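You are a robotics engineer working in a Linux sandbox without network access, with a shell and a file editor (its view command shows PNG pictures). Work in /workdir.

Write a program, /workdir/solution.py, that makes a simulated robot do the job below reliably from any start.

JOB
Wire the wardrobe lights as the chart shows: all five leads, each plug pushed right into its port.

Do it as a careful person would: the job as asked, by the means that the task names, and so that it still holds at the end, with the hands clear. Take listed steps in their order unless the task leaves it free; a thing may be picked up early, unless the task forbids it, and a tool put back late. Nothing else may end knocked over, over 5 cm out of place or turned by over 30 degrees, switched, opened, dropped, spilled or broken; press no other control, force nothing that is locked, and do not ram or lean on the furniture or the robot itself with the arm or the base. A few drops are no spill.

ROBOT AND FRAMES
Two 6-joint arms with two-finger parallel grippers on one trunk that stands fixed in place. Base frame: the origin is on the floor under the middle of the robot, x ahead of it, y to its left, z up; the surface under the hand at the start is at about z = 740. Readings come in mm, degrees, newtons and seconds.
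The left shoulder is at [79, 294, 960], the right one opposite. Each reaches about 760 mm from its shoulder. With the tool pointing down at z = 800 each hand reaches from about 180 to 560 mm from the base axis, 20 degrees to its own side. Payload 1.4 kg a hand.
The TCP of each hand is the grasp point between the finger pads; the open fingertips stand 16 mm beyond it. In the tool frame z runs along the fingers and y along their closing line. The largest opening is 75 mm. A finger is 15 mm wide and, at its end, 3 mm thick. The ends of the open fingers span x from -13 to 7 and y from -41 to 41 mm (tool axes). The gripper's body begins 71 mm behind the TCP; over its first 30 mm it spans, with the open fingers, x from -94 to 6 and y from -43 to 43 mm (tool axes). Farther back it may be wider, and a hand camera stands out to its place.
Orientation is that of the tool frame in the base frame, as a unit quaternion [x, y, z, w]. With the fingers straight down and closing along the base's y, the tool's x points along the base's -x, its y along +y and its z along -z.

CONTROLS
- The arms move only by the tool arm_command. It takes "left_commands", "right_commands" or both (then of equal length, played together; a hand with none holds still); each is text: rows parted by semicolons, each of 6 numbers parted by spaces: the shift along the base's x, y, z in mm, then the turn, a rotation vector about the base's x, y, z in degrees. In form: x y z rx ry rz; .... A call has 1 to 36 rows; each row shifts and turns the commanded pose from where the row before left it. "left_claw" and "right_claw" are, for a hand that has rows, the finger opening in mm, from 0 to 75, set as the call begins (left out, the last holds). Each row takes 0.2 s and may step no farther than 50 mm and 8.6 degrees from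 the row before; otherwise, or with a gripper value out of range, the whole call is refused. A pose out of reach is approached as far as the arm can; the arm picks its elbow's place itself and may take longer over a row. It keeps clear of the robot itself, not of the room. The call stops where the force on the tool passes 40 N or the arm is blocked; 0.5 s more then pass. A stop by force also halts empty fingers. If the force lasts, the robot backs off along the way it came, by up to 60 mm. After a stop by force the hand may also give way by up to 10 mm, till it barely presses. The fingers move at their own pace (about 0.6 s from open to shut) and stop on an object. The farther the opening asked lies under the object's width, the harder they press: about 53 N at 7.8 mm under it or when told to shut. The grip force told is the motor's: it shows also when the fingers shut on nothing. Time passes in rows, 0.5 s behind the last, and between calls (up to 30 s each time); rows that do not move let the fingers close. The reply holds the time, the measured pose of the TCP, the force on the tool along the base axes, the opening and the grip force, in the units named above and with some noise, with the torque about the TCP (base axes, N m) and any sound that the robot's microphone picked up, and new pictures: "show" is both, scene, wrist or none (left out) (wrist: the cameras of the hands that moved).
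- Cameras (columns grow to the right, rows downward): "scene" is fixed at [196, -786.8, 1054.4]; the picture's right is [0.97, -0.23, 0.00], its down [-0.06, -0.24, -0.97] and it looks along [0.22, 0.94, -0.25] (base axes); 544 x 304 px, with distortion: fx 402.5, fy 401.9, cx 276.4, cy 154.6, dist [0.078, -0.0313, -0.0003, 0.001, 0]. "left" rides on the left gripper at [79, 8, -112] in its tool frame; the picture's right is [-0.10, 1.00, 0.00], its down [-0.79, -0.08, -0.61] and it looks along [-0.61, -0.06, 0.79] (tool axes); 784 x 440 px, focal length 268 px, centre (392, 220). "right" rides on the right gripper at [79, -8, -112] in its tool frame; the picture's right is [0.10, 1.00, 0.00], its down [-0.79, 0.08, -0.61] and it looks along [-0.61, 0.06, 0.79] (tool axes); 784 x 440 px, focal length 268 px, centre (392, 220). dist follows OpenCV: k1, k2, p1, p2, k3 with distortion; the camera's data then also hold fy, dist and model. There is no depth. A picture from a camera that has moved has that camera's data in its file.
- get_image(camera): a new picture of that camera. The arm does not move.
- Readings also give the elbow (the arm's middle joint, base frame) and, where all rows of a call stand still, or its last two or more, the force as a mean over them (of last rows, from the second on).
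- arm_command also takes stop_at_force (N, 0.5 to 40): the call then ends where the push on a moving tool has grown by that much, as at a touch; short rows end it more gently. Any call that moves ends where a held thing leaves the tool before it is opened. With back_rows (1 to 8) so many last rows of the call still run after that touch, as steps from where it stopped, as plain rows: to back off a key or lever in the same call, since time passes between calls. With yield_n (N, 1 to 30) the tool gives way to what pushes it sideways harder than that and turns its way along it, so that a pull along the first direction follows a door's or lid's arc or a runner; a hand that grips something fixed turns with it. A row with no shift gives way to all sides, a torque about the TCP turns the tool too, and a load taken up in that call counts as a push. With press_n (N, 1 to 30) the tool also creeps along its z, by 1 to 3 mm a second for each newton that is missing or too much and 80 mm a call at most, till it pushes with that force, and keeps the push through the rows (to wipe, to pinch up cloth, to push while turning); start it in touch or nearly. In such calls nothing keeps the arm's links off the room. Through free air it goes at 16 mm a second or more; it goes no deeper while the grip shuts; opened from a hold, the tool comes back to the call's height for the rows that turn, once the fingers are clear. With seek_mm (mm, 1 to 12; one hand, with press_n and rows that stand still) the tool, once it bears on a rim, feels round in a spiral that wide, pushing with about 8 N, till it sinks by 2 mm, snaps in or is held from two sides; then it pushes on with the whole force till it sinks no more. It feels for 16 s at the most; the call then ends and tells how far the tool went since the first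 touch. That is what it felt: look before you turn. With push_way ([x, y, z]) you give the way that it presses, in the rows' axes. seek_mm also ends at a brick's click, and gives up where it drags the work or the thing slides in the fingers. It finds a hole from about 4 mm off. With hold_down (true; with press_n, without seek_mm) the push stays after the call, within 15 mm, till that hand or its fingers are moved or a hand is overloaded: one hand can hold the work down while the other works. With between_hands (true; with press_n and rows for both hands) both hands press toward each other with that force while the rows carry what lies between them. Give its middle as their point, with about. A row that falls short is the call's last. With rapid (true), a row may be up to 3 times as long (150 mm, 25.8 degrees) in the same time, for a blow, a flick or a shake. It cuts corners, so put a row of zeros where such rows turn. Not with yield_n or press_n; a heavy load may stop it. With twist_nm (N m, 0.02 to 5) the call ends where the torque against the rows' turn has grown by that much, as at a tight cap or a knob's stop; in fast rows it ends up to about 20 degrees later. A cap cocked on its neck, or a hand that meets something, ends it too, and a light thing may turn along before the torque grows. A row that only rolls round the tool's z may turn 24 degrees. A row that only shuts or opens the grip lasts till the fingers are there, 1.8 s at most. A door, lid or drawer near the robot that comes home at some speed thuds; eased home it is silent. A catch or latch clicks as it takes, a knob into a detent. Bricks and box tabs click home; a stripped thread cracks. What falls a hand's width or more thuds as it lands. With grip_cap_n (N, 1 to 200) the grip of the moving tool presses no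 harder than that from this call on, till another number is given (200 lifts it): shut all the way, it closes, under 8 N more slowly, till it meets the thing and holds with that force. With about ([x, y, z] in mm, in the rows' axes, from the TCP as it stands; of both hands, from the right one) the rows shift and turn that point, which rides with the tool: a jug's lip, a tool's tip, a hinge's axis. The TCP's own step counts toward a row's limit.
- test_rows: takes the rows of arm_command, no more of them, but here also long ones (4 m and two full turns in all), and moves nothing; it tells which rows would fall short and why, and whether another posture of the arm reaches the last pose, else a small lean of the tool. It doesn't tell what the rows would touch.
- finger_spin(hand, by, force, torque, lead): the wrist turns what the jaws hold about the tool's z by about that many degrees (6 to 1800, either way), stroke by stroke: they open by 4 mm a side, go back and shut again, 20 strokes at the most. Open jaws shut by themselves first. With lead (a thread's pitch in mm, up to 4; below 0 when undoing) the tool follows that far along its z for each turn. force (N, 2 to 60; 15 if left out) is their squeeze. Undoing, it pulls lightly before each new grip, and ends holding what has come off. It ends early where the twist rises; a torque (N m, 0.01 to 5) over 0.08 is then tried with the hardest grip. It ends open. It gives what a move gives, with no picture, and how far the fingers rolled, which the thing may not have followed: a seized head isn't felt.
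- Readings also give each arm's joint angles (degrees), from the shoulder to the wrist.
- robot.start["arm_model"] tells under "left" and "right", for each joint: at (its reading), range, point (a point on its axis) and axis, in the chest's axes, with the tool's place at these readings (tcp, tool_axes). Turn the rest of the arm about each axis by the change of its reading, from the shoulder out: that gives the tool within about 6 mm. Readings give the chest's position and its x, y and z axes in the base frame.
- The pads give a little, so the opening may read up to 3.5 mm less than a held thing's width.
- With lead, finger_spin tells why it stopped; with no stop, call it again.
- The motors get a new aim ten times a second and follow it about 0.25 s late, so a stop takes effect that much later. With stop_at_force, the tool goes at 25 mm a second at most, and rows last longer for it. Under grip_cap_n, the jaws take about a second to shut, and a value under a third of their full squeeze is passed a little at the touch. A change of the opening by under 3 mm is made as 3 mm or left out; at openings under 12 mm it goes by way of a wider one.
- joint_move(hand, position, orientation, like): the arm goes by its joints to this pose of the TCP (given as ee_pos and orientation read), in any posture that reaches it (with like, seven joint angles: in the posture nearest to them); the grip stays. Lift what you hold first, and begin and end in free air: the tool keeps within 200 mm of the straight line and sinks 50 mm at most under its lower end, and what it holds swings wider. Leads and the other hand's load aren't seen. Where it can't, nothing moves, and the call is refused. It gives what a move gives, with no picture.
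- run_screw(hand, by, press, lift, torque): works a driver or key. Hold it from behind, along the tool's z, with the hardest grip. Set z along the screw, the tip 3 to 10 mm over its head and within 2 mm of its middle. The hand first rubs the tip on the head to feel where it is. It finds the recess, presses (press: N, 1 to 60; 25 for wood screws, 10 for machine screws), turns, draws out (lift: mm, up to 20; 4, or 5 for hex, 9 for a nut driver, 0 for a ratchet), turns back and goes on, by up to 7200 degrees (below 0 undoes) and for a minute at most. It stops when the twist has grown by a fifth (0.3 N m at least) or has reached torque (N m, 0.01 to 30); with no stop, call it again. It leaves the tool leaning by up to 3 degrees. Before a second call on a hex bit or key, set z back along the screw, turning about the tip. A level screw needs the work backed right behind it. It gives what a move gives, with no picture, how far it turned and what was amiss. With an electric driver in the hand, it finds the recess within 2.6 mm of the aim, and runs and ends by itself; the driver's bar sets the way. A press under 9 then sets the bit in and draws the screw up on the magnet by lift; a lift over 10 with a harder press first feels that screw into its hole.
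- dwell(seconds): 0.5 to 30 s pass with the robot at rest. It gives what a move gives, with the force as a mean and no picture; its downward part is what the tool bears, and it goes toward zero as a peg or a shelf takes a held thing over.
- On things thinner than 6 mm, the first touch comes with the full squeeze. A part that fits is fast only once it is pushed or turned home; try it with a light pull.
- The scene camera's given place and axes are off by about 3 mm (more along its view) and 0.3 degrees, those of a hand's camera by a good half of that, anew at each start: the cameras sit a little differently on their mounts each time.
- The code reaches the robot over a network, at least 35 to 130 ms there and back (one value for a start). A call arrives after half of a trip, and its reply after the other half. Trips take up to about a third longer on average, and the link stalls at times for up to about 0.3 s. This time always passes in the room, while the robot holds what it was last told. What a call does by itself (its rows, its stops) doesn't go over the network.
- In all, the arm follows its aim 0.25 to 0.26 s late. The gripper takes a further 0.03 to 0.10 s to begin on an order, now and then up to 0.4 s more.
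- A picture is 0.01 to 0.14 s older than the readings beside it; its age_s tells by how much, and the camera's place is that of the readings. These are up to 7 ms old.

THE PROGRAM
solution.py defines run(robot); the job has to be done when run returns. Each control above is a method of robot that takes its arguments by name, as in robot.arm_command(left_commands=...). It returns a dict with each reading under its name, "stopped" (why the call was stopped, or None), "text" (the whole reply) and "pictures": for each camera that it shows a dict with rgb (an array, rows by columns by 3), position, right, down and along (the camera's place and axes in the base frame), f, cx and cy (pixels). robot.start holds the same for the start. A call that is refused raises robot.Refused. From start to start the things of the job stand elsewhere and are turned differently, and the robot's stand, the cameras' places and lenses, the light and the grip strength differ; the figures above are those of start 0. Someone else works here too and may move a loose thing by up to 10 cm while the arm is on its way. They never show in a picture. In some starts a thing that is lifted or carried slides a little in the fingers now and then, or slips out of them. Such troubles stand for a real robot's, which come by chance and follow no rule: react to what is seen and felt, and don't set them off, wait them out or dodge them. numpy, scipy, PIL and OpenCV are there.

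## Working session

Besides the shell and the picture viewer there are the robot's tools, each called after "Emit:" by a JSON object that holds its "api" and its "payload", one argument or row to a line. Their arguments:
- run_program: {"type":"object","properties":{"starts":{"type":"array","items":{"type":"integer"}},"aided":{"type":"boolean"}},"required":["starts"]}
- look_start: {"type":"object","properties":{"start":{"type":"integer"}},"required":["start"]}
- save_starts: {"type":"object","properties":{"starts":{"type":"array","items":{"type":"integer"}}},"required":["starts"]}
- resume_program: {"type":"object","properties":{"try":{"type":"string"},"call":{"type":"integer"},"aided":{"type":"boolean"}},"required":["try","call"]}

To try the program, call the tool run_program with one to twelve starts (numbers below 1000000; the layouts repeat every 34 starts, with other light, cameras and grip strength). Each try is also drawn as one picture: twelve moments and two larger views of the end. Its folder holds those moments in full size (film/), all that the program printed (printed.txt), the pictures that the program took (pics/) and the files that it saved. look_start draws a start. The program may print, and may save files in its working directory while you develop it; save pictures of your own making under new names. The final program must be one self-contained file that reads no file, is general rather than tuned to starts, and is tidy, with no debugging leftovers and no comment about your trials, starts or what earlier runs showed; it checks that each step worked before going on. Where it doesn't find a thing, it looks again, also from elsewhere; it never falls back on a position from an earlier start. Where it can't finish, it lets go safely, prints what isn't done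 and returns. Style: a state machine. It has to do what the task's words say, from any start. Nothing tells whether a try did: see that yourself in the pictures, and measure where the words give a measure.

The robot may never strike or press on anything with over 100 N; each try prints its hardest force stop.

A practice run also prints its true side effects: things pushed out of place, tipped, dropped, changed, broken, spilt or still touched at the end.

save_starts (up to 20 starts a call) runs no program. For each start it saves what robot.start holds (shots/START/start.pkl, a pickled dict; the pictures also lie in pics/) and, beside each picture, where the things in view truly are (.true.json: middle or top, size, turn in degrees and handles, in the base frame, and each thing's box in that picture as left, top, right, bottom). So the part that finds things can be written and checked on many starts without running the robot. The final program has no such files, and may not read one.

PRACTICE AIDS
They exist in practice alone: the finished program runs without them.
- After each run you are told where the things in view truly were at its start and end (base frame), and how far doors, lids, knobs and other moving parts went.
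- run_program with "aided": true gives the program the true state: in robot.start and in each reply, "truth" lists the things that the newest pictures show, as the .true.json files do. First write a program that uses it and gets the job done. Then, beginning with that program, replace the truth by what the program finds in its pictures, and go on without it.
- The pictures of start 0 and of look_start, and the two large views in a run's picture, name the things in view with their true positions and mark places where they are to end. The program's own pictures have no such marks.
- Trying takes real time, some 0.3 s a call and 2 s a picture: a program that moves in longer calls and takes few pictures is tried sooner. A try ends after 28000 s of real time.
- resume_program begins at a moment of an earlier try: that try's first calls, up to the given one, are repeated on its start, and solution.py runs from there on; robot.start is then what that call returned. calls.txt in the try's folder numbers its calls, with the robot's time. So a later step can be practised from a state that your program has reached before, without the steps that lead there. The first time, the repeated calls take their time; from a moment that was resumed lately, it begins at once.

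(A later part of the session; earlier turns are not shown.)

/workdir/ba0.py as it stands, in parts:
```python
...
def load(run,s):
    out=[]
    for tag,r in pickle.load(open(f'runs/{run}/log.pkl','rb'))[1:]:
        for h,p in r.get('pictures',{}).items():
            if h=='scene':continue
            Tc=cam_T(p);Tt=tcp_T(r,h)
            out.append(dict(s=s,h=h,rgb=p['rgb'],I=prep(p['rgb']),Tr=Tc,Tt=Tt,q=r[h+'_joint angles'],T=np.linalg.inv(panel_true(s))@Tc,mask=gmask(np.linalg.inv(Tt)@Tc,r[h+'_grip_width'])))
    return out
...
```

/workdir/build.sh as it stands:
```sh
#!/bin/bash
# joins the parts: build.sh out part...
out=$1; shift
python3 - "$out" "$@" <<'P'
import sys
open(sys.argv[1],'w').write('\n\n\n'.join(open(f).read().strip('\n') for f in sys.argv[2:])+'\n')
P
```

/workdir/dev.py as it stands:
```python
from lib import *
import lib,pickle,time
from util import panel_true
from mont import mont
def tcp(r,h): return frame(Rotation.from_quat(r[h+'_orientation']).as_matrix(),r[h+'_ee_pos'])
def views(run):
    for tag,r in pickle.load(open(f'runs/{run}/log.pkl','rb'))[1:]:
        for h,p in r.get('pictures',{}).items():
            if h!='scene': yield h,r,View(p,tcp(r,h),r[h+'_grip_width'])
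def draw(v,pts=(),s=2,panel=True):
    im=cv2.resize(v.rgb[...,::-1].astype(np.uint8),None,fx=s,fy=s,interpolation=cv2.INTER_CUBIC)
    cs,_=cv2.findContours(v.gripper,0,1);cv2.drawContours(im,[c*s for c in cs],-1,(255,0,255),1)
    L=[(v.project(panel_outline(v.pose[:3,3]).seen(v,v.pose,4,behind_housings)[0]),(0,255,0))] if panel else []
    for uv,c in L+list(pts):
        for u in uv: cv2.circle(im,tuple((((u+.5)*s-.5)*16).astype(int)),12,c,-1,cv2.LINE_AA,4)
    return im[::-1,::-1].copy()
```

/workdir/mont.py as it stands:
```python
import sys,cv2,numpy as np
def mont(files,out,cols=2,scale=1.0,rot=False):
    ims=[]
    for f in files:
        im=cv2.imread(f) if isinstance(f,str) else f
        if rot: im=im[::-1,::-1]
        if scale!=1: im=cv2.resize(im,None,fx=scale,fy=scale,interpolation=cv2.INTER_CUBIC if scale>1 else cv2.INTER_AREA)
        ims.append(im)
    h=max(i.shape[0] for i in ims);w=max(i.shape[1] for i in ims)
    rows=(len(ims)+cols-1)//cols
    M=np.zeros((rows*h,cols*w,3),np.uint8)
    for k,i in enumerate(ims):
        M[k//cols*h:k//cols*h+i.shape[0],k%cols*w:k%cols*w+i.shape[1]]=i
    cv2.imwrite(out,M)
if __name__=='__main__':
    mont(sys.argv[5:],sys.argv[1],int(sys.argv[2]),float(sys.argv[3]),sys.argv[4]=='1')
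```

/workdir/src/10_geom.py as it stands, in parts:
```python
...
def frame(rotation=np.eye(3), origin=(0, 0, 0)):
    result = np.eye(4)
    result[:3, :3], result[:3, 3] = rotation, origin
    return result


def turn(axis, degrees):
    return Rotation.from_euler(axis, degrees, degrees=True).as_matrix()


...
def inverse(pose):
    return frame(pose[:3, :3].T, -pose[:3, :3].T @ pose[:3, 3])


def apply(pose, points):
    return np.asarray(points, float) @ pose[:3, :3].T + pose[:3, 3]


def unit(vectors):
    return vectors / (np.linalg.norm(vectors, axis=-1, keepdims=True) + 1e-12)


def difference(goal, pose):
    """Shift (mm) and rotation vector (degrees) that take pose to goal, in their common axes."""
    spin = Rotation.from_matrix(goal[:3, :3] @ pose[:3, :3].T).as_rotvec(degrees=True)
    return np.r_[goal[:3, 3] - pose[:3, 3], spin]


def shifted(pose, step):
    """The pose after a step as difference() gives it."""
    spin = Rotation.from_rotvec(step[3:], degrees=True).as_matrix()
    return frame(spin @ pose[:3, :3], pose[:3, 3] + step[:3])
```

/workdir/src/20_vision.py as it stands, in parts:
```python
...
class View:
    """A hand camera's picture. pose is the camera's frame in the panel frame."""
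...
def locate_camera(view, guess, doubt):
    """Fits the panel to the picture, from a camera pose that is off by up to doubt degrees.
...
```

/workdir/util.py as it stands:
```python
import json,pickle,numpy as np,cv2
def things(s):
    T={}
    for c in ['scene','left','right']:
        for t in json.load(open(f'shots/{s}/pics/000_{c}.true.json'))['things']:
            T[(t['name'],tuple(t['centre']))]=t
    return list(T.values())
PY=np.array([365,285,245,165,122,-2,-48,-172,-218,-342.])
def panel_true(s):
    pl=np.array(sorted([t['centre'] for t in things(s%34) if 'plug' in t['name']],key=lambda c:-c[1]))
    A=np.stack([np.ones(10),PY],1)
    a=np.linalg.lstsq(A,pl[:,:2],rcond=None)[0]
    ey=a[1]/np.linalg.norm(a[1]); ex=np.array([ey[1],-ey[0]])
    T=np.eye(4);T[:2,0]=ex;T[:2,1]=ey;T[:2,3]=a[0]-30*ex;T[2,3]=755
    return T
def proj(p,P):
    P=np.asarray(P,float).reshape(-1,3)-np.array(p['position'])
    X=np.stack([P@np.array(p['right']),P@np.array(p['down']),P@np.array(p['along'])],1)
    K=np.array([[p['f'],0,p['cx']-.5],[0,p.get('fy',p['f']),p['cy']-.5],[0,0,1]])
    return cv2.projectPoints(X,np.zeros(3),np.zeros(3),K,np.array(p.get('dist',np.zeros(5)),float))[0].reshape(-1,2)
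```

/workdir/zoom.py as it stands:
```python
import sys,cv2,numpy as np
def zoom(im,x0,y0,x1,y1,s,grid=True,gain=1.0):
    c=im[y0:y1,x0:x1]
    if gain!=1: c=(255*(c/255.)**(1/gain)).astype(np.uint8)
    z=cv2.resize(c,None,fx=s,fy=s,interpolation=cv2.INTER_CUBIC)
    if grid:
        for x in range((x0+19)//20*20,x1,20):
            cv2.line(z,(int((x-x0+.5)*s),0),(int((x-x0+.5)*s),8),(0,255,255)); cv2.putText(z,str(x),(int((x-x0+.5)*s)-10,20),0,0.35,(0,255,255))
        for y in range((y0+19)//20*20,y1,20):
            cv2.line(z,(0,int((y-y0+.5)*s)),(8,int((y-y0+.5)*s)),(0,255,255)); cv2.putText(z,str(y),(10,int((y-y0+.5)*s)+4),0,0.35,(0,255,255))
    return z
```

View /workdir/v/a.png

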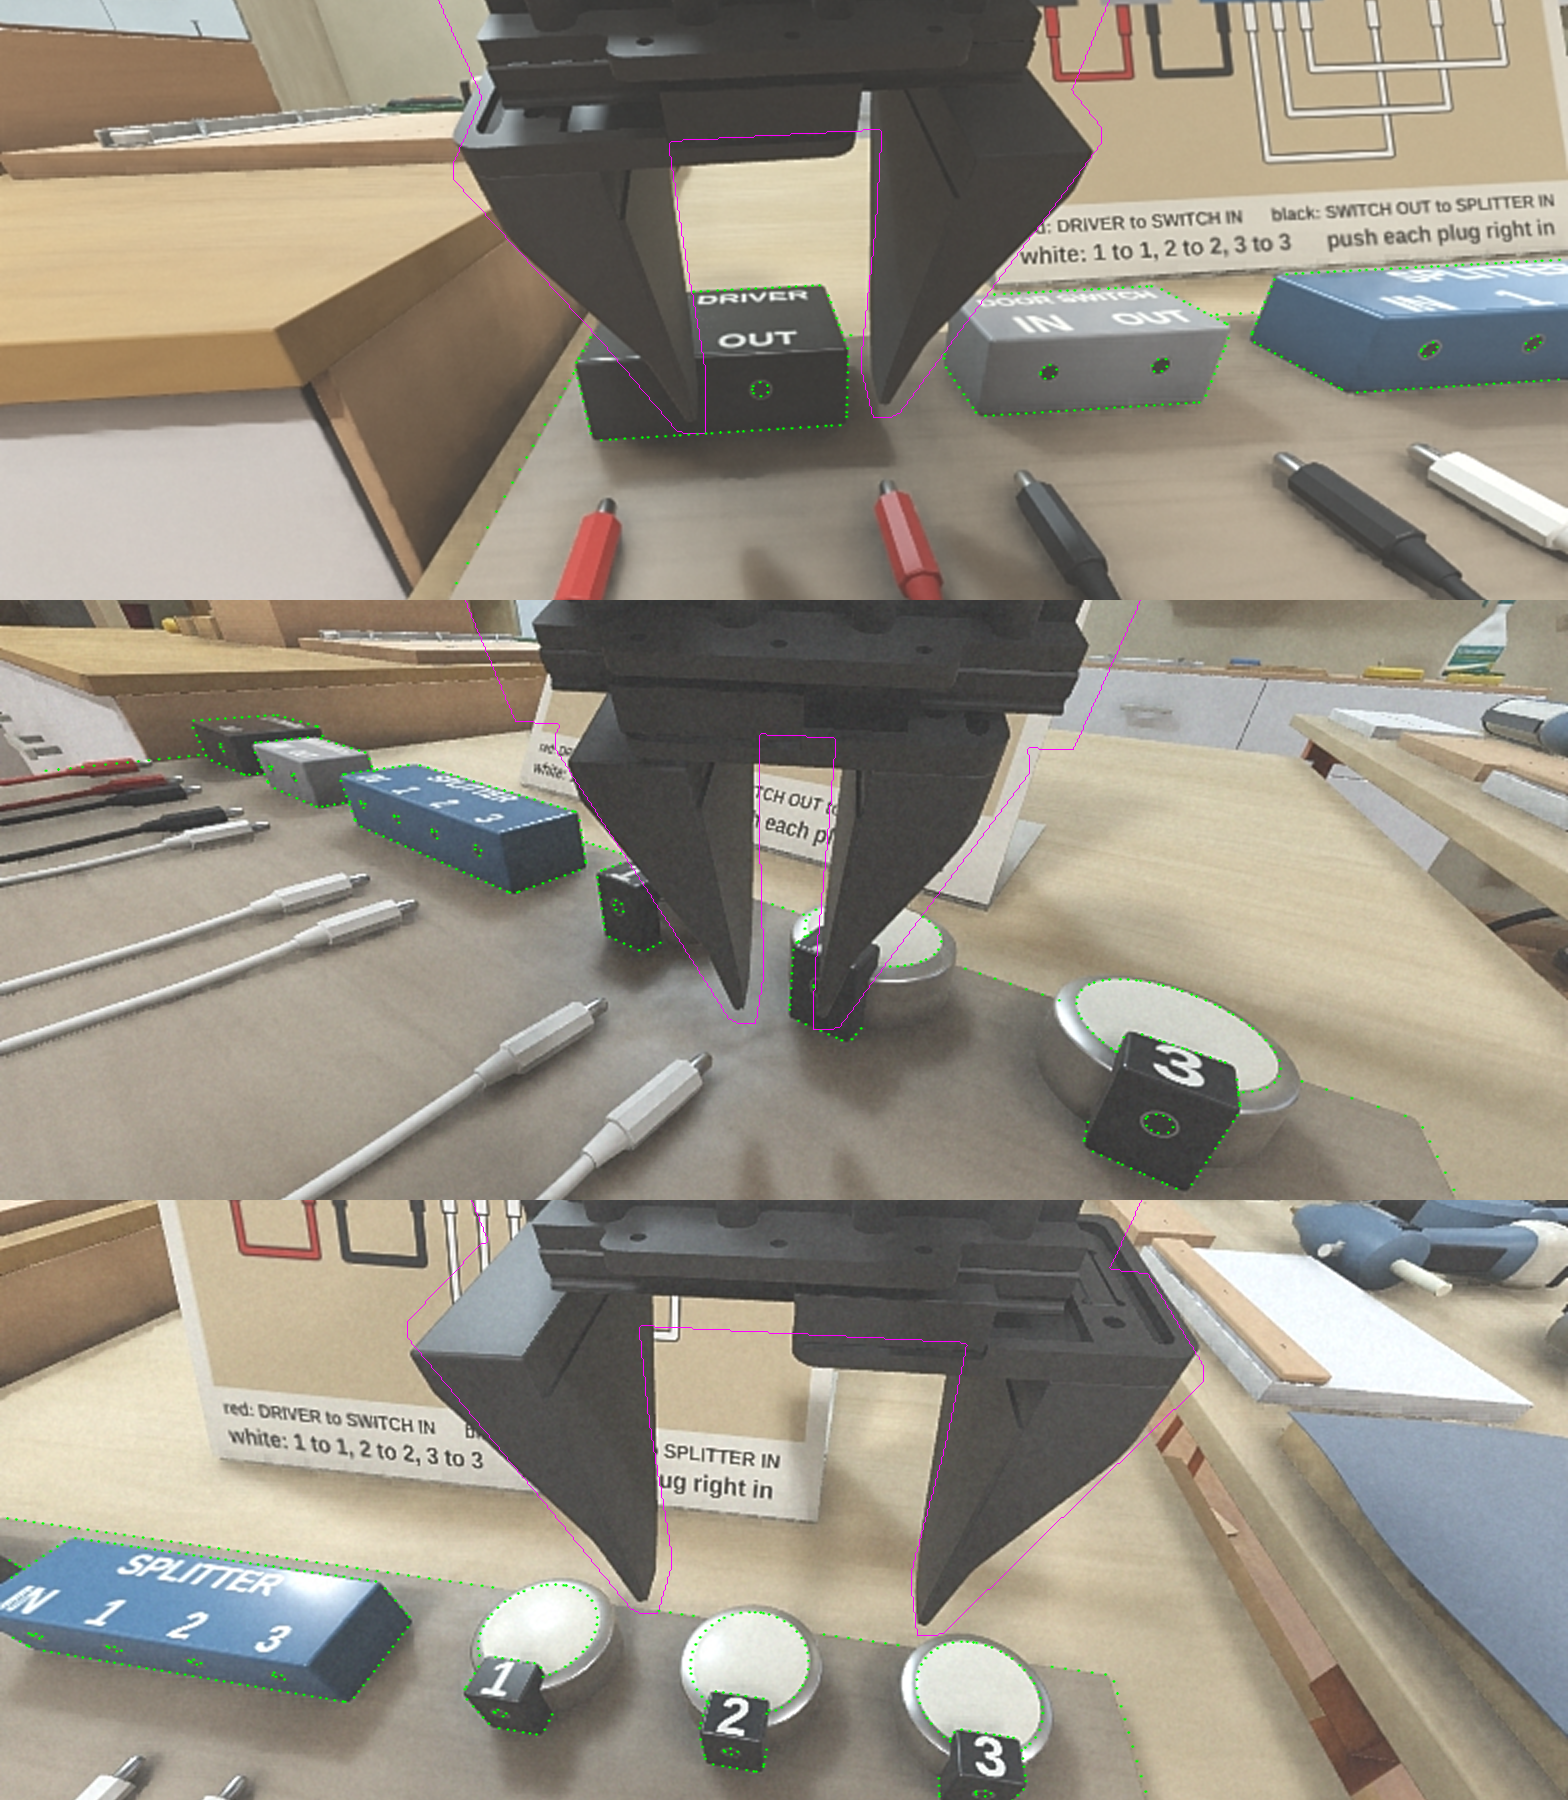

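```bash
cd /workdir; cat > src/30_chain.py <<'E'
# ----------------------------------------------------------------------------------------------
# The arms
# ----------------------------------------------------------------------------------------------
def tool_reading(reply, hand):
    return frame(Rotation.from_quat(reply[hand + "_orientation"]).as_matrix(), reply[hand + "_ee_pos"])


class Chain:
    """Kinematics of one arm in the base frame; angles in degrees."""

    def __init__(self, start, hand):
        model = start["arm_model"][hand]
        self.moving = [i for i, (low, high) in enumerate(model["range"]) if high > low]
        self.home = np.array(model["at"])[self.moving]
        self.limits = np.array(model["range"])[self.moving]
        chest = frame(np.array(start["chest axes"]).T, start["chest position"])
        self.points = apply(chest, model["point"])[self.moving]
        self.axes = unit(np.array(model["axis"])[self.moving] @ chest[:3, :3].T)
        axes = Rotation.from_matrix(np.array(model["tool_axes"]).T).as_matrix()
        self.tool = chest @ frame(axes, model["tcp"])

    def forward(self, angles):
        """The tool's pose, and how it shifts (mm) and turns (degrees) per degree of each joint."""
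        carried, points, axes = np.eye(4), [], []
        for point, axis, change in zip(self.points, self.axes, angles - self.home):
            points.append(apply(carried, point))
            axes.append(carried[:3, :3] @ axis)
            spin = Rotation.from_rotvec(axis * change, degrees=True).as_matrix()
            carried = carried @ frame(spin, point - spin @ point)
        pose = carried @ self.tool
        return pose, np.r_[np.radians(np.cross(axes, pose[:3, 3] - points)).T, np.array(axes).T]

    def solve(self, goal, angles):
        """Joint angles near the given ones that reach goal, or None."""
        scale = np.array([1, 1, 1, 4, 4, 4])
        for _ in range(40):
            pose, jacobian = self.forward(angles)
            error, jacobian = scale * difference(goal, pose), scale[:, None] * jacobian
            if np.linalg.norm(error) < 0.02:
                return angles
            step = np.linalg.solve(jacobian.T @ jacobian + 0.02 * np.eye(6), jacobian.T @ error)
            angles = np.clip(angles + step * min(1, 15 / (np.abs(step).max() + 1e-9)), *self.limits.T)
        return None
E
./build.sh lib.py src/10_geom.py src/20_vision.py src/30_chain.py
cat > t2.py <<'E'
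from dev import *
np.set_printoptions(suppress=True,linewidth=220)
L=pickle.load(open('runs/005_start0/log.pkl','rb'));st=L[0][1]
C={h:Chain(st,h) for h in('left','right')};prev={h:C[h].home for h in C}
L4=pickle.load(open('runs/004_start0/log.pkl','rb'))
for tag,r in L[1:12]+L4[3:27]:
    h=tag[1];c=C[h];q=np.array(r[h+'_joint angles'])[c.moving];rd=tcp(r,h);fk,J=c.forward(q)
    cmd=frame(tag[3] if len(tag)>3 else np.diag([-1.,1,-1]),tag[2])
    e=np.linalg.solve(J,difference(cmd,rd))
    w=np.r_[np.array(r[h+'_mean force'])/1000*180/np.pi,r[h+'_torque']]
    print(h[0],'fk',difference(fk,rd)[:3].round(1),'dq',(q-prev[h]).round(1),'cmd-q',e.round(2),'tau',(J.T@w).round(2));prev[h]=q
E
python3 t2.py
```

```text
r fk [-0.1 -0.1 -0. ] dq [-67.2 -28.2  39.3 -33.6  -9.2 -65.3] cmd-q [-0.25  0.41  0.06 -0.26 -0.61 -0.03] tau [ 0.13 -0.05  0.04  0.14 -0.05  0.05]
l fk [-0.1  0.   0. ] dq [  9.2 -15.   24.6 -31.8  10.7   7.1] cmd-q [ 0.16 -0.67  0.82 -0.56  0.39  0.16] tau [-0.27 -0.19 -0.72 -0.48  0.09  0.06]
l fk [ 0.3 -0.1  0.4] dq [-32.4   6.4  12.4 -21.5 -12.8 -29.7] cmd-q [-0.39  0.49  0.63 -0.99 -0.52 -0.4 ] tau [ 0.16 -0.22 -0.06  0.08 -0.07  0.02]
l fk [-0.1  0.2  0.5] dq [  0.1  13.5  -1.5 -11.3  -0.1   0.1] cmd-q [ 0.13  0.11 -0.25 -0.37 -0.11  0.17] tau [-0.14  0.3   0.94  0.58  0.09 -0.01]
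l fk [0.1 0.  0.7] dq [19.3  0.9 -1.8  0.3  7.6 17.6] cmd-q [ 0.5   0.38 -0.32  0.47  0.6   0.51] tau [-0.04  0.23  0.86  0.52 -0.   -0.08]
l fk [-0.7  0.4 -0.1] dq [ 2.3  2.  -3.2  6.4 10.6 25.6] cmd-q [ 0.27  0.11 -0.2   0.41  0.37  0.39] tau [-0.24  0.4   1.07  0.63  0.06 -0.1 ]
l fk [-0.5  0.2 -0.2] dq [ -3.7  -0.9   2.9  -6.  -20.9 -49.7] cmd-q [-0.44 -0.6   0.04  0.09 -0.6  -0.23] tau [ 0.18  0.18  0.06 -0.01 -0.07  0.06]
l fk [-0.1  0.2  0. ] dq [ 19.9   7.3 -12.9   7.2  17.6  40.9] cmd-q [ 0.33  0.37 -0.38  0.5   0.5   0.64] tau [-0.23  0.37  1.11  0.68  0.05 -0.09]
l fk [ 0.1 -0.4  0.4] dq [  7.4   6.2 -10.7   6.    2.6   7. ] cmd-q [ 0.24  0.54 -0.61  0.67  0.5   0.58] tau [-0.08  0.35  0.96  0.61 -0.   -0.08]
l fk [-0.1  0.1 -0.3] dq [-15.    2.5 -25.1  33.9 -10.6 -12.1] cmd-q [-0.1   0.29 -0.24  0.2  -0.25 -0.07] tau [ 0.1   0.25  0.95  0.79 -0.03 -0.07]
l fk [-0.4 -0.4 -0.2] dq [-24.2  -7.   12.3  -4.9  -4.  -23.8] cmd-q [-0.14 -1.14  0.81 -0.71 -0.39 -0.23] tau [ 0.1  -0.13 -0.59 -0.47 -0.04  0.03]
l fk [-0.5 -0.1 -0.3] dq [-4.8 -1.5  2.   8.9 -0.2 -4.8] cmd-q [-0.47  0.14  0.1  -0.58 -0.03 -0.58] tau [ 0.03  0.33  0.87  0.59 -0.06  0.03]
l fk [ 0.2  0.1 -0.1] dq [ -4.1  10.3  -0.1 -10.5   0.1  -4. ] cmd-q [-0.29  0.56 -0.1  -0.67 -0.15 -0.4 ] tau [ 0.11  0.18  0.62  0.46 -0.06  0.05]
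l fk [-0.  -0.3  0.2] dq [ 5.2  0.2  1.4 -2.3 -0.1  4.8] cmd-q [ 0.16  0.43  0.88 -0.73 -0.07  0.28] tau [-0.02 -0.5  -0.35 -0.02  0.05 -0.04]
l fk [ 0.4 -0.1  0.4] dq [11.3  0.4  0.3 -0.3 -0.2 11.5] cmd-q [ 0.15  0.47 -0.22 -0.1   0.21  0.15] tau [-0.09  0.19  0.6   0.43  0.04 -0.04]
l fk [-0.4  0.3 -0.5] dq [ 15.6   6.1 -10.6   4.3  -0.2  15.5] cmd-q [ 0.26  0.72 -0.74  0.56  0.4   0.49] tau [-0.1   0.59  1.3   0.89  0.08 -0.1 ]
l fk [ 0.5 -0.3  0.2] dq [  8.    7.1 -13.4   6.1  -0.1   8. ] cmd-q [ 0.19  0.83 -0.92  0.64  0.48  0.3 ] tau [ 0.16  0.65  1.35  1.01 -0.03 -0.14]
l fk [-0.2 -0.4  0.2] dq [ 1.2 -1.8  6.2 -2.4 -0.1  1.1] cmd-q [ 0.29 -1.56  0.7  -0.6   0.48  0.53] tau [-0.27 -0.24 -1.14 -0.99  0.07  0.06]
l fk [-0.1 -0.3  0.2] dq [0. 0. 0. 0. 0. 0.] cmd-q [ 0.28 -1.55  0.69 -0.59  0.48  0.52] tau [-0.11 -0.22 -0.93 -0.79  0.02  0.05]
l fk [-0.1 -0.3  0.1] dq [0. 0. 0. 0. 0. 0.] cmd-q [ 0.21 -1.35  0.33 -0.44  0.48  0.45] tau [-0.02 -0.01 -0.44 -0.43  0.04 -0.  ]
l fk [-0.4 -0.2  0.2] dq [0.  0.  0.  0.1 0.  0. ] cmd-q [ 0.15 -1.14 -0.05 -0.26  0.48  0.4 ] tau [-0.06  0.41  0.3   0.05  0.02 -0.01]
l fk [-0.1 -0.5  0.4] dq [ 0.  -0.1  0.  -0.1  0.1  0. ] cmd-q [ 0.1  -0.88 -0.44 -0.03  0.42  0.34] tau [-0.02  0.14 -0.45 -0.55  0.05  0.  ]
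l fk [-0.1 -0.5  0.5] dq [ 0.   0.  -0.1  0.1  0.   0. ] cmd-q [ 0.05 -0.7  -0.71  0.05  0.42  0.29] tau [ 0.07  0.45  0.27  0.   -0.02 -0.01]
l fk [-0.2  0.1  0.1] dq [-0.1  0.  -0.3  0.   0.  -0.1] cmd-q [ 0.05 -0.54 -0.6   0.1   0.5   0.29] tau [-0.1   0.46  0.51  0.25  0.05 -0.05]
l fk [-0.5 -0.1  0. ] dq [0. 0. 0. 0. 0. 0.] cmd-q [-0.01 -0.67 -0.33 -0.04  0.5   0.12] tau [ 0.    0.49  0.35  0.06 -0.04  0.01]
l fk [-0.2 -0.1 -0. ] dq [-0.1  0.   0.  -0.1  0.   0. ] cmd-q [-0.07 -0.72 -0.21 -0.01  0.44  0.05] tau [ 0.02  0.06 -0.18 -0.19 -0.01 -0.01]
l fk [-0.3 -0.3 -0.1] dq [0. 0. 0. 0. 0. 0.] cmd-q [-0.14 -0.82 -0.01 -0.11  0.44 -0.13] tau [ 0.18  0.01 -0.35 -0.36 -0.12  0.07]
l fk [-0.1 -0.1 -0.2] dq [-0.1  0.   0.   0.   0.   0. ] cmd-q [-0.18 -0.94  0.24 -0.24  0.44 -0.17] tau [-0.02 -0.06 -0.79 -0.76 -0.02  0.12]
l fk [-0.2 -0.7  0.1] dq [ 0.  -0.1  0.   0.   0.  -0.1] cmd-q [-0.19 -0.97  0.4  -0.31  0.54 -0.07] tau [ 0.11 -0.34 -0.85 -0.64 -0.06  0.07]
l fk [-0.1 -0.5 -0.1] dq [0. 0. 0. 0. 0. 0.] cmd-q [-0.24 -0.94  0.18 -0.02  0.48 -0.12] tau [-0.06 -0.19 -0.68 -0.59 -0.02  0.05]
l fk [ 0.1 -0.7  0.4] dq [ 0.  -0.1  0.   0.   0.   0. ] cmd-q [-0.23 -1.01  0.09  0.14  0.48 -0.11] tau [ 0.21 -0.03 -0.48 -0.46 -0.07  0.06]
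l fk [ 0.  -0.1  0.2] dq [-0.1 -0.1  0.   0.1  0.   0. ] cmd-q [-0.2  -1.09  0.22  0.08  0.48 -0.08] tau [ 0.06  0.16 -0.22 -0.31 -0.03  0.06]
l fk [ 0.2 -0.2  0.1] dq [ 0.  -0.1  0.   0.1  0.   0. ] cmd-q [-0.2  -1.01  0.06  0.17  0.48 -0.08] tau [-0.03  0.19 -0.2  -0.32 -0.02  0.01]
l fk [-0.  -0.7 -0.1] dq [0.1 0.  0.  0.1 0.  0. ] cmd-q [-0.24 -1.13  0.07  0.13  0.44 -0.12] tau [ 0.15  0.36  0.06 -0.17 -0.09  0.05]
l fk [ 0.1 -0.6  0.2] dq [-15.9 -23.7  15.4   7.4   0.2 -15.8] cmd-q [-0.1  -1.03  1.   -0.02  0.25 -0.1 ] tau [ 0.1  -0.36 -0.98 -0.68 -0.07  0.06]
```

```bash
cd /workdir; cat > src/x_exp1.py <<'E'
import pickle
np.set_printoptions(suppress=True,linewidth=200,precision=2)
DOWN=np.diag([-1.,1,-1])
TILT=25
def hand_pose(point,tilt=TILT,yaw=0,grip=(2,0,11)):
    R=turn('z',yaw)@turn('y',-tilt)@DOWN
    return frame(R,np.array(point)-R@grip)
class A:
    def __init__(s,robot,hand,P,log):
        s.robot,s.hand,s.P,s.log=robot,hand,P,log;s.r=robot.start
        s.chain=Chain(robot.start,hand);s.read=tool_reading(s.r,hand);s.aim=s.read.copy();s.err=np.zeros(6);s.doubt=7
    def true(s): return inverse(s.P)@shifted(s.read,s.err)
    def q(s): return np.array(s.r[s.hand+'_joint angles'])[s.chain.moving]
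    def send(s,rows,tag='',**kw):
        if 'claw' in kw: kw[s.hand+'_claw']=kw.pop('claw')
        kw[s.hand+'_commands']=';'.join(' '.join('%.3f'%v for v in r) for r in rows)
        s.r=r=s.robot.arm_command(**kw)
        for row in rows: s.aim=shifted(s.aim,np.array(row,float))
        s.read=tool_reading(r,s.hand);extra={}
        if s.hand in r.get('pictures',{}):
            v=View(r['pictures'][s.hand],s.read,r[s.hand+'_grip_width'])
            v.pose,sh=locate_camera(v,s.true()@v.mount,s.doubt);s.doubt=3
            s.err=difference(s.P@v.pose@inverse(v.mount),s.read);extra=dict(pose=v.pose,share=sh)
        s.log.append((dict(tag=tag,hand=s.hand,aim=s.aim,true=s.true(),**extra),dict(r)))
        T=s.true();e=np.linalg.solve(s.chain.forward(s.q())[1],difference(s.aim,s.read))
        new=[l for l in r['text'].split('\n') if not l.startswith(('left','right','chest','t:','pictures'))]
        print(len(s.log)-1,tag,'t',r['t'],'G',apply(T,(2,0,11)).round(1),difference(T,hand_pose((0,0,0)))[3:].round(1),'e',e,'F',r.get(s.hand+'_mean force',r[s.hand+'_force']),'w',r[s.hand+'_grip_width'],round(extra.get('share',0),2),r['stopped'] or '',new or '',file=OUT,flush=True)
        return r
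    def go(s,goal,tag='',speed=25,rest=2,rel=False,**kw):
        g=shifted(s.P@goal,-s.err);d=difference(g,s.read if rel else s.aim)
        n=int(max(1,np.ceil(np.linalg.norm(d[:3])/speed),np.ceil(np.linalg.norm(d[3:])/6)))
        return s.send([d/n]*n+[np.zeros(6)]*rest,tag,**kw)
    def fine(s,goal,tag='',tries=5):
        H=np.array([.25,.75,.65,.5,.45,.4]);B=np.array([0,-.25,0,0,0,0]);last=np.zeros(6)
        for k in range(tries):
            g=shifted(s.P@goal,-s.err);d=difference(g,s.read)
            if np.linalg.norm(d[:3])<.6: break
            J=s.chain.forward(s.q())[1];dq=np.linalg.solve(J,d);e=np.linalg.solve(J,difference(s.aim,s.read))
            sg=np.sign(dq)*(abs(dq)>.04)
            want=np.where(sg==0,e,sg*np.maximum(sg*e,sg*B+.8*H))
            s.send([J@(dq+want-e),np.zeros(6),np.zeros(6)],tag+' fine')
def run(robot):
    global OUT
    OUT=open('out.txt','w')
    log=[({},dict(robot.start))]
    try: body(robot,log)
    finally: pickle.dump(log,open('log.pkl','wb'))
def panel_of(robot):
    pl=np.array(sorted([t['centre'] for t in robot.start['truth'] if 'plug' in t['name']],key=lambda c:-c[1]))
    ey=unit(pl[0]-pl[-1]);R=np.stack([np.cross(ey,(0,0,1)),ey,(0,0,1)],1)
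    return frame(R,pl[0]-R@(30,365,5))
def body(robot,log):
    P=panel_of(robot)
    L,R=A(robot,'left',P,log),A(robot,'right',P,log)
    R.go(hand_pose((-60,-330,200)))
    for y,port in[(122,40),(165,80),(245,180.2)]:
        L.go(hand_pose((26,y,60)),'above',claw=26,show='wrist')
        L.go(hand_pose((26,y,22)),'near',show='wrist')
        L.fine(hand_pose((26,y,14)))
        L.go(hand_pose((26,y,3)),'down',rel=True,speed=4)
        L.send([np.zeros(6)]*4,'shut',claw=0,show='wrist')
        grip=apply(inverse(L.true()),(53.5,y,5.5));T=L.true()
        L.go(hand_pose((20,y,45)),'lift')
        L.go(hand_pose((40,port,45)),'carry',show='wrist')
        x=apply(T,(2,0,11))
        goal=hand_pose((x[0]+84-53.5,port,17+x[2]-5.5))
        L.go(goal,'front');L.fine(goal)
        L.send([np.zeros(6)]*2,'look',show='both')
        L.fine(goal)
        L.send([np.zeros(6)]*2,'look',show='wrist')
        ex=P[:3,0]
        if port==40:
            for k in range(8): L.send([np.r_[ex*2.5,0,0,0]]*2+[np.zeros(6)]*2,'push',show='wrist')
        elif port==80:
            L.send([np.zeros(6)]*4,'seek',press_n=20,seek_mm=4,push_way=list(ex),show='wrist')
        else:
            L.send([np.zeros(6)]*15,'press',press_n=15,push_way=list(ex),show='wrist')
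        L.send([np.zeros(6)]*3,'rest',show='wrist')
        L.send([np.zeros(6)]*3,'open',claw=22,show='wrist')
        L.aim=L.read.copy()
        L.send([np.r_[-2,0,12,0,0,0]]*4+[np.zeros(6)]*2,'up',show='wrist')
E
./build.sh solution.py src/10_geom.py src/20_vision.py src/30_chain.py src/x_exp1.py
```

```text
(no output)
```

Emit:
{"api": "run_program", "payload": {
  "starts": [0],
  "aided": true
}}

```text
start 0: the program crashed; ended at 116 s after 67 calls; force stops 0; side effects: none; picture: runs/006_start0/film.png
truly, at the start (base frame, mm): red light lead middle [302.0, 351.0, 758.0]; red barrel plug middle [379.0, 390.0, 760.0], turned -90.0 degrees; red barrel plug middle [379.0, 310.0, 760.0], turned -90.0 degrees; black light lead middle [301.0, 231.0, 758.0]; black barrel plug middle [379.0, 270.0, 760.0], turned -90.0 degrees; black barrel plug middle [378.0, 190.0, 760.0], turned -90.0 degrees; white light lead middle [272.0, 86.0, 757.0]; white barrel plug middle [378.0, 147.0, 760.0], turned -90.0 degrees; white barrel plug middle [377.0, 23.0, 760.0], turned -90.0 degrees; white light lead middle [271.0, -84.0, 757.0]; white barrel plug middle [377.0, -23.0, 760.0], turned -90.0 degrees; white barrel plug middle [376.0, -147.0, 760.0], turned -90.0 degrees; white light lead middle [270.0, -254.0, 757.0]; white barrel plug middle [376.0, -193.0, 760.0], turned -90.0 degrees; white barrel plug middle [375.0, -317.0, 760.0], turned -90.0 degrees; wardrobe light panel middle [347.0, 26.0, 763.0], turned -90.0 degrees
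truly, at the end (base frame, mm): red light lead middle [302.0, 351.0, 758.0]; red barrel plug middle [380.0, 390.0, 760.0], turned -91.0 degrees; red barrel plug middle [379.0, 310.0, 761.0], turned -90.0 degrees; black light lead middle [326.0, 164.0, 758.0]; black barrel plug middle [378.0, 254.0, 761.0], turned -52.0 degrees; black barrel plug middle [414.0, 116.0, 760.0], turned -92.0 degrees; white light lead middle [290.0, 55.0, 757.0]; white barrel plug middle [411.0, 66.0, 761.0], turned -106.0 degrees; white barrel plug middle [377.0, 21.0, 761.0], turned -78.0 degrees; white light lead middle [272.0, -84.0, 757.0]; white barrel plug middle [377.0, -23.0, 761.0], turned -90.0 degrees; white barrel plug middle [377.0, -147.0, 761.0], turned -90.0 degrees; white light lead middle [270.0, -254.0, 757.0]; white barrel plug middle [376.0, -193.0, 761.0], turned -90.0 degrees; white barrel plug middle [376.0, -317.0, 761.0], turned -90.0 degrees; wardrobe light panel middle [348.0, 26.0, 763.0], turned -90.0 degrees
Traceback (most recent call last):
  File "solution.py", line 392, in run
    try: body(robot,log)
         ~~~~^^^^^^^^^^^
  File "solution.py", line 405, in body
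    L.fine(hand_pose((26,y,14)))
    ~~~~~~^^^^^^^^^^^^^^^^^^^^^^
  File "solution.py", line 387, in fine
    s.send([J@(dq+want-e),np.zeros(6),np.zeros(6)],tag+' fine')
    ~~~~~~^^^^^^^^^^^^^^^^^^^^^^^^^^^^^^^^^^^^^^^^^^^^^^^^^^^^^
  File "solution.py", line 363, in send
    s.r=r=s.robot.arm_command(**kw)
          ~~~~~~~~~~~~~~~~~~~^^^^^^
Refused: row 1 steps farther than a row can; nothing moved
```

```bash
cd /workdir; cat $(ls -d runs/* | tail -1)/out.txt
```

```text
1  t 3.0 G [ -61.2 -328.5  200.7] [-0.5  0.4 -0.1] e [-0.91 -0.13  0.32 -0.6  -0.88 -0.75] F [1.41, 0.75, 1.07] w 75.1 0  
2 above t 5.4 G [ 27.  120.9  66.4] [-1.9 -1.   0.4] e [ 0.29  0.74  0.52 -0.76  0.88  0.42] F [0.49, 0.75, 1.04] w 26.1 0.63  
3 near t 7.0 G [ 27.6 120.8  28.7] [-0.9  0.1  0.2] e [ 0.27  1.03  0.32 -0.85  0.69 -0.16] F [0.36, -0.01, 0.83] w 26.1 0.64  
4  fine t 8.3 G [ 24.2 123.7  11.4] [0.3 0.4 0. ] e [ 0.32  0.78  0.24 -0.79  0.58 -0.25] F [0.56, 0.27, 1.2] w 26.1 0  
5  fine t 9.6 G [ 24.1 121.8  13.4] [0.1 0.6 0.1] e [ 0.23 -0.99 -0.26 -0.34 -0.23  0.07] F [-0.17, 0.84, -1.32] w 26.1 0  
6  fine t 10.8 G [ 28.1 121.9  16.9] [-0.2 -0.3  0.2] e [-0.06 -0.6   0.74 -0.66  0.33 -0.34] F [2.12, -1.28, -0.92] w 26.1 0  
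7  fine t 12.0 G [ 25.4 122.   13.7] [ 0.  -0.1 -0.2] e [ 0.13  0.44  0.47 -0.39  0.29 -0.23] F [-0.04, 0.29, 1.18] w 26.1 0  
8  fine t 13.2 G [ 25.7 122.8  13.7] [0.  0.2 0.3] e [-0.12  0.39 -0.5   0.23  0.23  0.08] F [-1.81, 1.3, 0.19] w 26.1 0  
9 down t 14.8 G [ 26.2 122.    5.7] [0.  0.4 0.3] e [-0.05  0.63  0.13 -1.04  0.27 -0.21] F [-2.24, 0.86, 3.22] w 26.1 0  
10 shut t 16.5 G [ 29.2 120.1   6.8] [-0.3 -0.4  0.1] e [-0.05  0.72 -0.02 -0.1   0.19 -0.22] F [-0.55, 0.06, 1.53] w 9.6 0.58  
11 lift t 17.9 G [ 17.3 124.8  38.7] [ 0.2  0.8 -0. ] e [ 0.32 -0.85 -0.47  0.55  0.3   0.27] F [0.25, 0.38, -1.35] w 9.6 0  
12 carry t 19.7 G [38.9 41.8 44.1] [-0.4 -0.3 -0.1] e [ 0.19  0.58 -0.76  0.54  0.46  0.36] F [-1.84, 2.47, 0.36] w 9.6 0.61  
13 front t 21.2 G [56.2 41.4 19.9] [ 0.3  0.2 -0.1] e [-0.2   0.61 -0.55 -0.41 -0.16 -0.  ] F [-2.45, 1.4, 0.67] w 9.6 0  
14  fine t 22.4 G [58.5 39.8 17.7] [ 0.2  0.1 -0.2] e [-0.37  0.55 -0.6  -0.48 -0.48  0.05] F [-2.56, 1.45, 0.7] w 9.6 0  
15  fine t 23.6 G [61.  39.1 19.3] [-0.6 -0.   0.1] e [-0.17 -0.73 -0.54 -0.32 -0.07  0.24] F [-0.93, 0.12, -0.96] w 9.6 0  
16  fine t 24.9 G [57.9 40.2 17.9] [ 0.1  0.4 -0.3] e [ 0.15  0.35  0.54  0.01  0.57 -0.12] F [0.36, -0.05, 0.19] w 9.6 0  
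17  fine t 26.1 G [58.7 41.8 17.3] [0.1 0.3 0. ] e [-0.02  0.39  0.28 -0.42  0.74  0.43] F [-0.69, 0.51, 0.45] w 9.6 0  
18  fine t 27.3 G [60.2 39.1 18.5] [-0.1 -0.2  0.1] e [ 0.11  0.36 -0.45 -0.32  0.64  0.24] F [-2.2, 2.08, 0.61] w 9.6 0  
19 look t 28.3 G [60.  39.  18.8] [-0.1 -0.1  0.1] e [ 0.12  0.36 -0.42 -0.35  0.64  0.25] F [-1.51, 1.49, 0.29] w 9.6 0.56  
20  fine t 29.6 G [60.1 42.  17.1] [ 0.4 -0.   0.1] e [-0.09  0.23  0.42 -0.32  0.34 -0.14] F [0.18, 0.06, 0.49] w 9.6 0  
21  fine t 30.8 G [58.4 40.  18.3] [ 0.1  0.3 -0.1] e [ 0.15 -0.85 -0.44  0.03 -0.22  0.36] F [0.41, -0.14, -1.01] w 9.6 0  
22  fine t 32.0 G [59.9 41.4 18.4] [0.1 0.1 0.1] e [-0.05 -0.82  0.53 -0.58  0.31  0.41] F [1.0, -0.79, -0.53] w 9.6 0  
23  fine t 33.2 G [60.3 38.5 18.6] [-0.3 -0.2  0.1] e [ 0.15 -0.82  0.56 -0.34 -0.26  0.19] F [1.5, -1.09, -0.47] w 9.6 0  
24  fine t 34.4 G [59.1 41.5 17.8] [ 0.3  0.1 -0.1] e [-0.16 -0.8   0.41  0.32  0.22 -0.13] F [1.39, -1.19, -0.71] w 9.6 0  
25 look t 35.4 G [58.7 40.5 17.3] [ 0.3  0.2 -0.1] e [-0.16 -0.8   0.41  0.32  0.22 -0.13] F [1.21, -1.4, -0.51] w 9.6 0.57  
26 push t 36.9 G [58.5 41.4 17.7] [ 0.5  0.4 -0.6] e [-0.35 -0.15 -0.63  0.46  0.25 -0.01] F [-1.8, 0.82, -0.29] w 9.6 0.56  
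27 push t 38.4 G [63.9 41.4 21.1] [ 0.5  0.1 -0.6] e [-0.36  0.38 -0.7   0.19  0.12  0.03] F [-2.53, 0.9, -0.02] w 9.6 0.58  
28 push t 39.9 G [63.6 40.8 19.3] [ 0.4  1.3 -1. ] e [-0.49  0.25 -0.65 -0.67  0.86  0.01] F [-3.67, 1.37, 0.65] w 9.6 0.57  
29 push t 41.4 G [64.3 41.2 19.7] [ 0.7  1.8 -1.2] e [-0.76  0.56 -1.01 -1.18  0.87 -0.1 ] F [-4.56, 1.18, 0.26] w 9.6 0.58  
30 push t 42.9 G [64.7 41.3 19.8] [ 0.8  2.5 -1.4] e [-0.93  0.71 -1.05 -2.08  1.2  -0.18] F [-5.3, 0.96, 1.04] w 9.6 0.59  
31 push t 44.4 G [65.1 41.2 20.1] [ 1.   3.1 -1.8] e [-1.15  0.93 -1.27 -2.75  1.46 -0.15] F [-6.97, 1.48, 2.5] w 9.6 0.59  
32 push t 45.9 G [65.4 41.2 20.5] [ 1.1  3.9 -2. ] e [-1.32  1.18 -1.53 -3.46  1.86 -0.21] F [-7.75, 1.08, 3.12] w 9.6 0.6  
33 push t 47.4 G [65.6 41.4 20.8] [ 1.3  5.  -2.3] e [-1.44  1.2  -1.38 -4.58  2.32 -0.12] F [-8.04, 1.18, 3.57] w 9.6 0.59  
34 rest t 48.7 G [65.6 41.5 20.8] [ 1.3  5.  -2.3] e [-1.44  1.19 -1.38 -4.57  2.31 -0.12] F [-8.19, 1.11, 3.7] w 9.6 0.6  
35 open t 50.2 G [74.8 41.3 20.1] [ 1.3  3.6 -1.7] e [-1.09  0.52 -0.5  -3.75  1.55 -0.16] F [-6.22, 0.58, 2.59] w 21.5 0.62  
36 up t 52.0 G [84.2 40.8 61. ] [ 0.3  0.8 -1.2] e [ 0.9  -1.28 -0.32  4.7  -0.67  0.58] F [-0.15, -0.32, -1.17] w 21.5 0.65  
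37 above t 54.3 G [ 49.3 164.4  61.3] [-0.1 -3.4  1.7] e [ 0.46 -2.02  1.47  3.75 -1.39 -0.53] F [2.12, -1.0, -0.24] w 25.5 0.66  
38 near t 55.8 G [ 50.9 164.4  28.2] [-0.5 -4.3  1.5] e [ 0.55 -1.02  1.4   3.83 -1.45 -0.38] F [0.22, -0.59, 1.11] w 25.5 0.62  
39  fine t 57.1 G [ 23.7 167.5   6. ] [-0.1  0.9  0.3] e [ 1.14 -0.46  1.05  4.17 -0.92 -0.38] F [-0.45, 0.31, 0.87] w 25.5 0  
40  fine t 58.4 G [ 31.  167.7  12.8] [ 0.6 -0.2  0.7] e [ 1.49 -1.72  0.32  4.24 -0.34  0.32] F [-0.21, 0.77, -2.52] w 25.5 0  
41  fine t 59.6 G [ 32.4 164.2  18.1] [ 0.  -1.   0.1] e [ 1.56 -1.56  1.19  4.38 -0.7  -0.19] F [2.28, -0.54, -0.8] w 25.5 0  
42  fine t 60.8 G [ 22.1 165.5   8. ] [ 0.8  1.1 -0.2] e [ 1.21 -0.6   1.33  3.91 -1.2   0.34] F [-0.58, 0.37, 1.05] w 25.5 0  
43  fine t 62.0 G [ 38.7 165.2  12.1] [-1.3 -2.7  1.2] e [ 0.64 -1.8   0.92  3.87 -1.15 -0.12] F [1.94, -1.01, -0.91] w 25.5 0  
44 down t 63.8 G [ 33.8 164.8   8.8] [-1.  -1.6  0.6] e [ 1.3  -0.89  0.92  4.85 -0.75 -0.16] F [-0.56, 0.04, 1.17] w 25.5 0  
45 shut t 65.4 G [ 34.4 166.    8.8] [-0.9 -1.6  0.9] e [ 1.25 -0.88  0.89  4.85 -0.77 -0.2 ] F [0.26, 0.06, 0.41] w 9.3 0.6  
46 lift t 66.9 G [ 37.8 166.8  40.7] [-0.7 -2.8  1.3] e [ 1.12 -2.04  0.39  4.53 -0.41 -0.01] F [0.3, 0.63, -1.92] w 9.3 0  
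47 carry t 68.7 G [60.9 80.6 47.1] [-1.2 -3.9  1.2] e [ 1.25 -0.5   0.25  4.26 -0.98  0.52] F [-1.86, 1.71, -0.03] w 9.3 0.61  
48 front t 70.2 G [71.6 83.6 18.4] [-0.  -1.3  1. ] e [ 0.59 -0.34 -0.41  1.9  -0.79 -0.1 ] F [-4.56, 1.46, 0.34] w 9.3 0  
49  fine t 71.4 G [71.2 81.7 20.9] [-0.1 -1.   0.3] e [ 1.08 -1.01 -0.38  2.9  -1.1   0.06] F [-2.32, 0.92, -1.64] w 9.3 0  
50  fine t 72.6 G [69.8 80.  20.5] [-0.2 -0.9  0.4] e [ 1.3  -1.21  0.64  3.84 -1.43  0.32] F [0.72, -0.33, -0.55] w 9.3 0  
51  fine t 73.8 G [66.7 79.4 20.1] [-0.1 -0.3  0. ] e [ 1.37 -1.32  0.72  4.2  -1.45  0.37] F [0.75, -0.2, -0.86] w 9.3 0  
52  fine t 75.0 G [66.5 79.3 20.1] [-0.1 -0.3  0. ] e [ 1.39 -1.44  0.78  4.6  -1.47  0.4 ] F [2.06, -0.57, -1.09] w 9.3 0  
53  fine t 76.2 G [62.9 80.4 19.1] [ 0.2  0.4 -0. ] e [ 1.31 -1.52  0.75  4.24 -1.5   0.33] F [0.64, 0.34, -0.73] w 9.3 0  
54 look t 77.2 G [63.  80.6 19. ] [0.3 0.5 0.1] e [ 1.31 -1.51  0.76  4.23 -1.5   0.33] F [0.7, 0.01, -0.77] w 9.3 0.59  
55  fine t 78.5 G [71.9 82.2 19.7] [-0.7 -1.   0.6] e [ 0.66 -1.73  0.62  1.21 -1.27 -0.13] F [-0.68, -0.95, 0.06] w 9.3 0  
56  fine t 79.8 G [71.9 80.9 20.3] [-0.7 -1.1  0.3] e [ 1.3  -1.91 -0.63  2.87  0.49  0.61] F [-1.11, 0.39, -2.78] w 9.3 0  
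57  fine t 81.0 G [71.5 79.5 22.8] [ 0.1 -1.2  0.3] e [ 1.41 -1.95 -0.18  3.53 -0.2   0.74] F [-0.94, 1.07, -2.07] w 9.3 0  
58  fine t 82.2 G [70.8 78.2 24. ] [-0.1 -1.3  0.2] e [ 1.33 -1.81  0.93  4.13 -1.08  0.69] F [2.17, -0.93, -1.39] w 9.3 0  
59  fine t 83.4 G [69.5 87.9 18.5] [ 0.4 -0.2  0.9] e [ 0.88  0.11  0.92  4.41 -1.36 -0.02] F [-0.53, -0.21, 0.94] w 9.3 0  
60 look t 84.4 G [68.6 86.2 18.9] [ 0.3 -0.2  0.7] e [ 0.89  0.11  0.9   4.44 -1.35 -0.01] F [-0.08, -0.28, 0.98] w 9.3 0.58  
61 seek t 107.1 G [71.7 91.6 20.7] [ 2.2 14.9 -1.3] e [  4.06 -11.7   23.93 -20.49   4.73   3.68] F [-10.64, 1.55, 4.17] w 9.3 0.6  ['the left tool went since the first touch: [3.3, -0.3, 11.3]']
62 rest t 108.4 G [71.6 91.6 20.6] [ 2.2 14.8 -1.3] e [  4.05 -11.72  23.95 -20.51   4.71   3.67] F [-12.11, 0.67, 2.42] w 9.3 0.6  
63 open t 109.7 G [71.9 86.3 21.2] [ 0.8 14.9 -1.5] e [  3.96 -11.77  24.2  -20.34   5.93   3.46] F [-11.94, -0.02, 2.32] w 22.3 0.61  
64 up t 111.6 G [125.8  79.9  79.5] [-1.3  2.9  0.6] e [ 1.1  -1.09  1.8  11.25 -3.64  0.37] F [-0.46, -0.02, -0.39] w 22.3 0.63  
65 above t 114.1 G [ 93.  240.7  73.9] [ -1.6 -13.4   2.2] e [ 0.1  -5.09  2.22 16.04 -0.87 -1.84] F [2.44, -0.79, -0.67] w 26.4 0.66  
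66 near t 115.6 G [ 96.3 240.7  41.7] [ -1.6 -13.8   2.2] e [ 0.15 -4.25  2.99 15.29 -0.9  -1.62] F [0.25, -0.17, 0.77] w 26.4 0.63  
```

```bash
cd /workdir; cat > show.py <<'E'
import sys,pickle,cv2,numpy as np
from zoom import zoom
from mont import mont
L=pickle.load(open(f'runs/{sys.argv[1]}/log.pkl','rb'));ims=[]
for k in map(int,sys.argv[2].split(',')):
    tag,r=L[k]
    for h,p in r['pictures'].items():
        if h=='scene':continue
        im=p['rgb'][::-1,::-1,::-1].copy()
        z=zoom(im,345,170,440,320,4,gain=1.3);cv2.putText(z,f"{k} {tag['tag']}",(5,590),0,.6,(0,255,0),2);ims.append(z)
mont(ims,'v/a.png',4)
E
python3 show.py 006_start0 10,12,25,28,33,45,54,61
```

```text
(no output)
```

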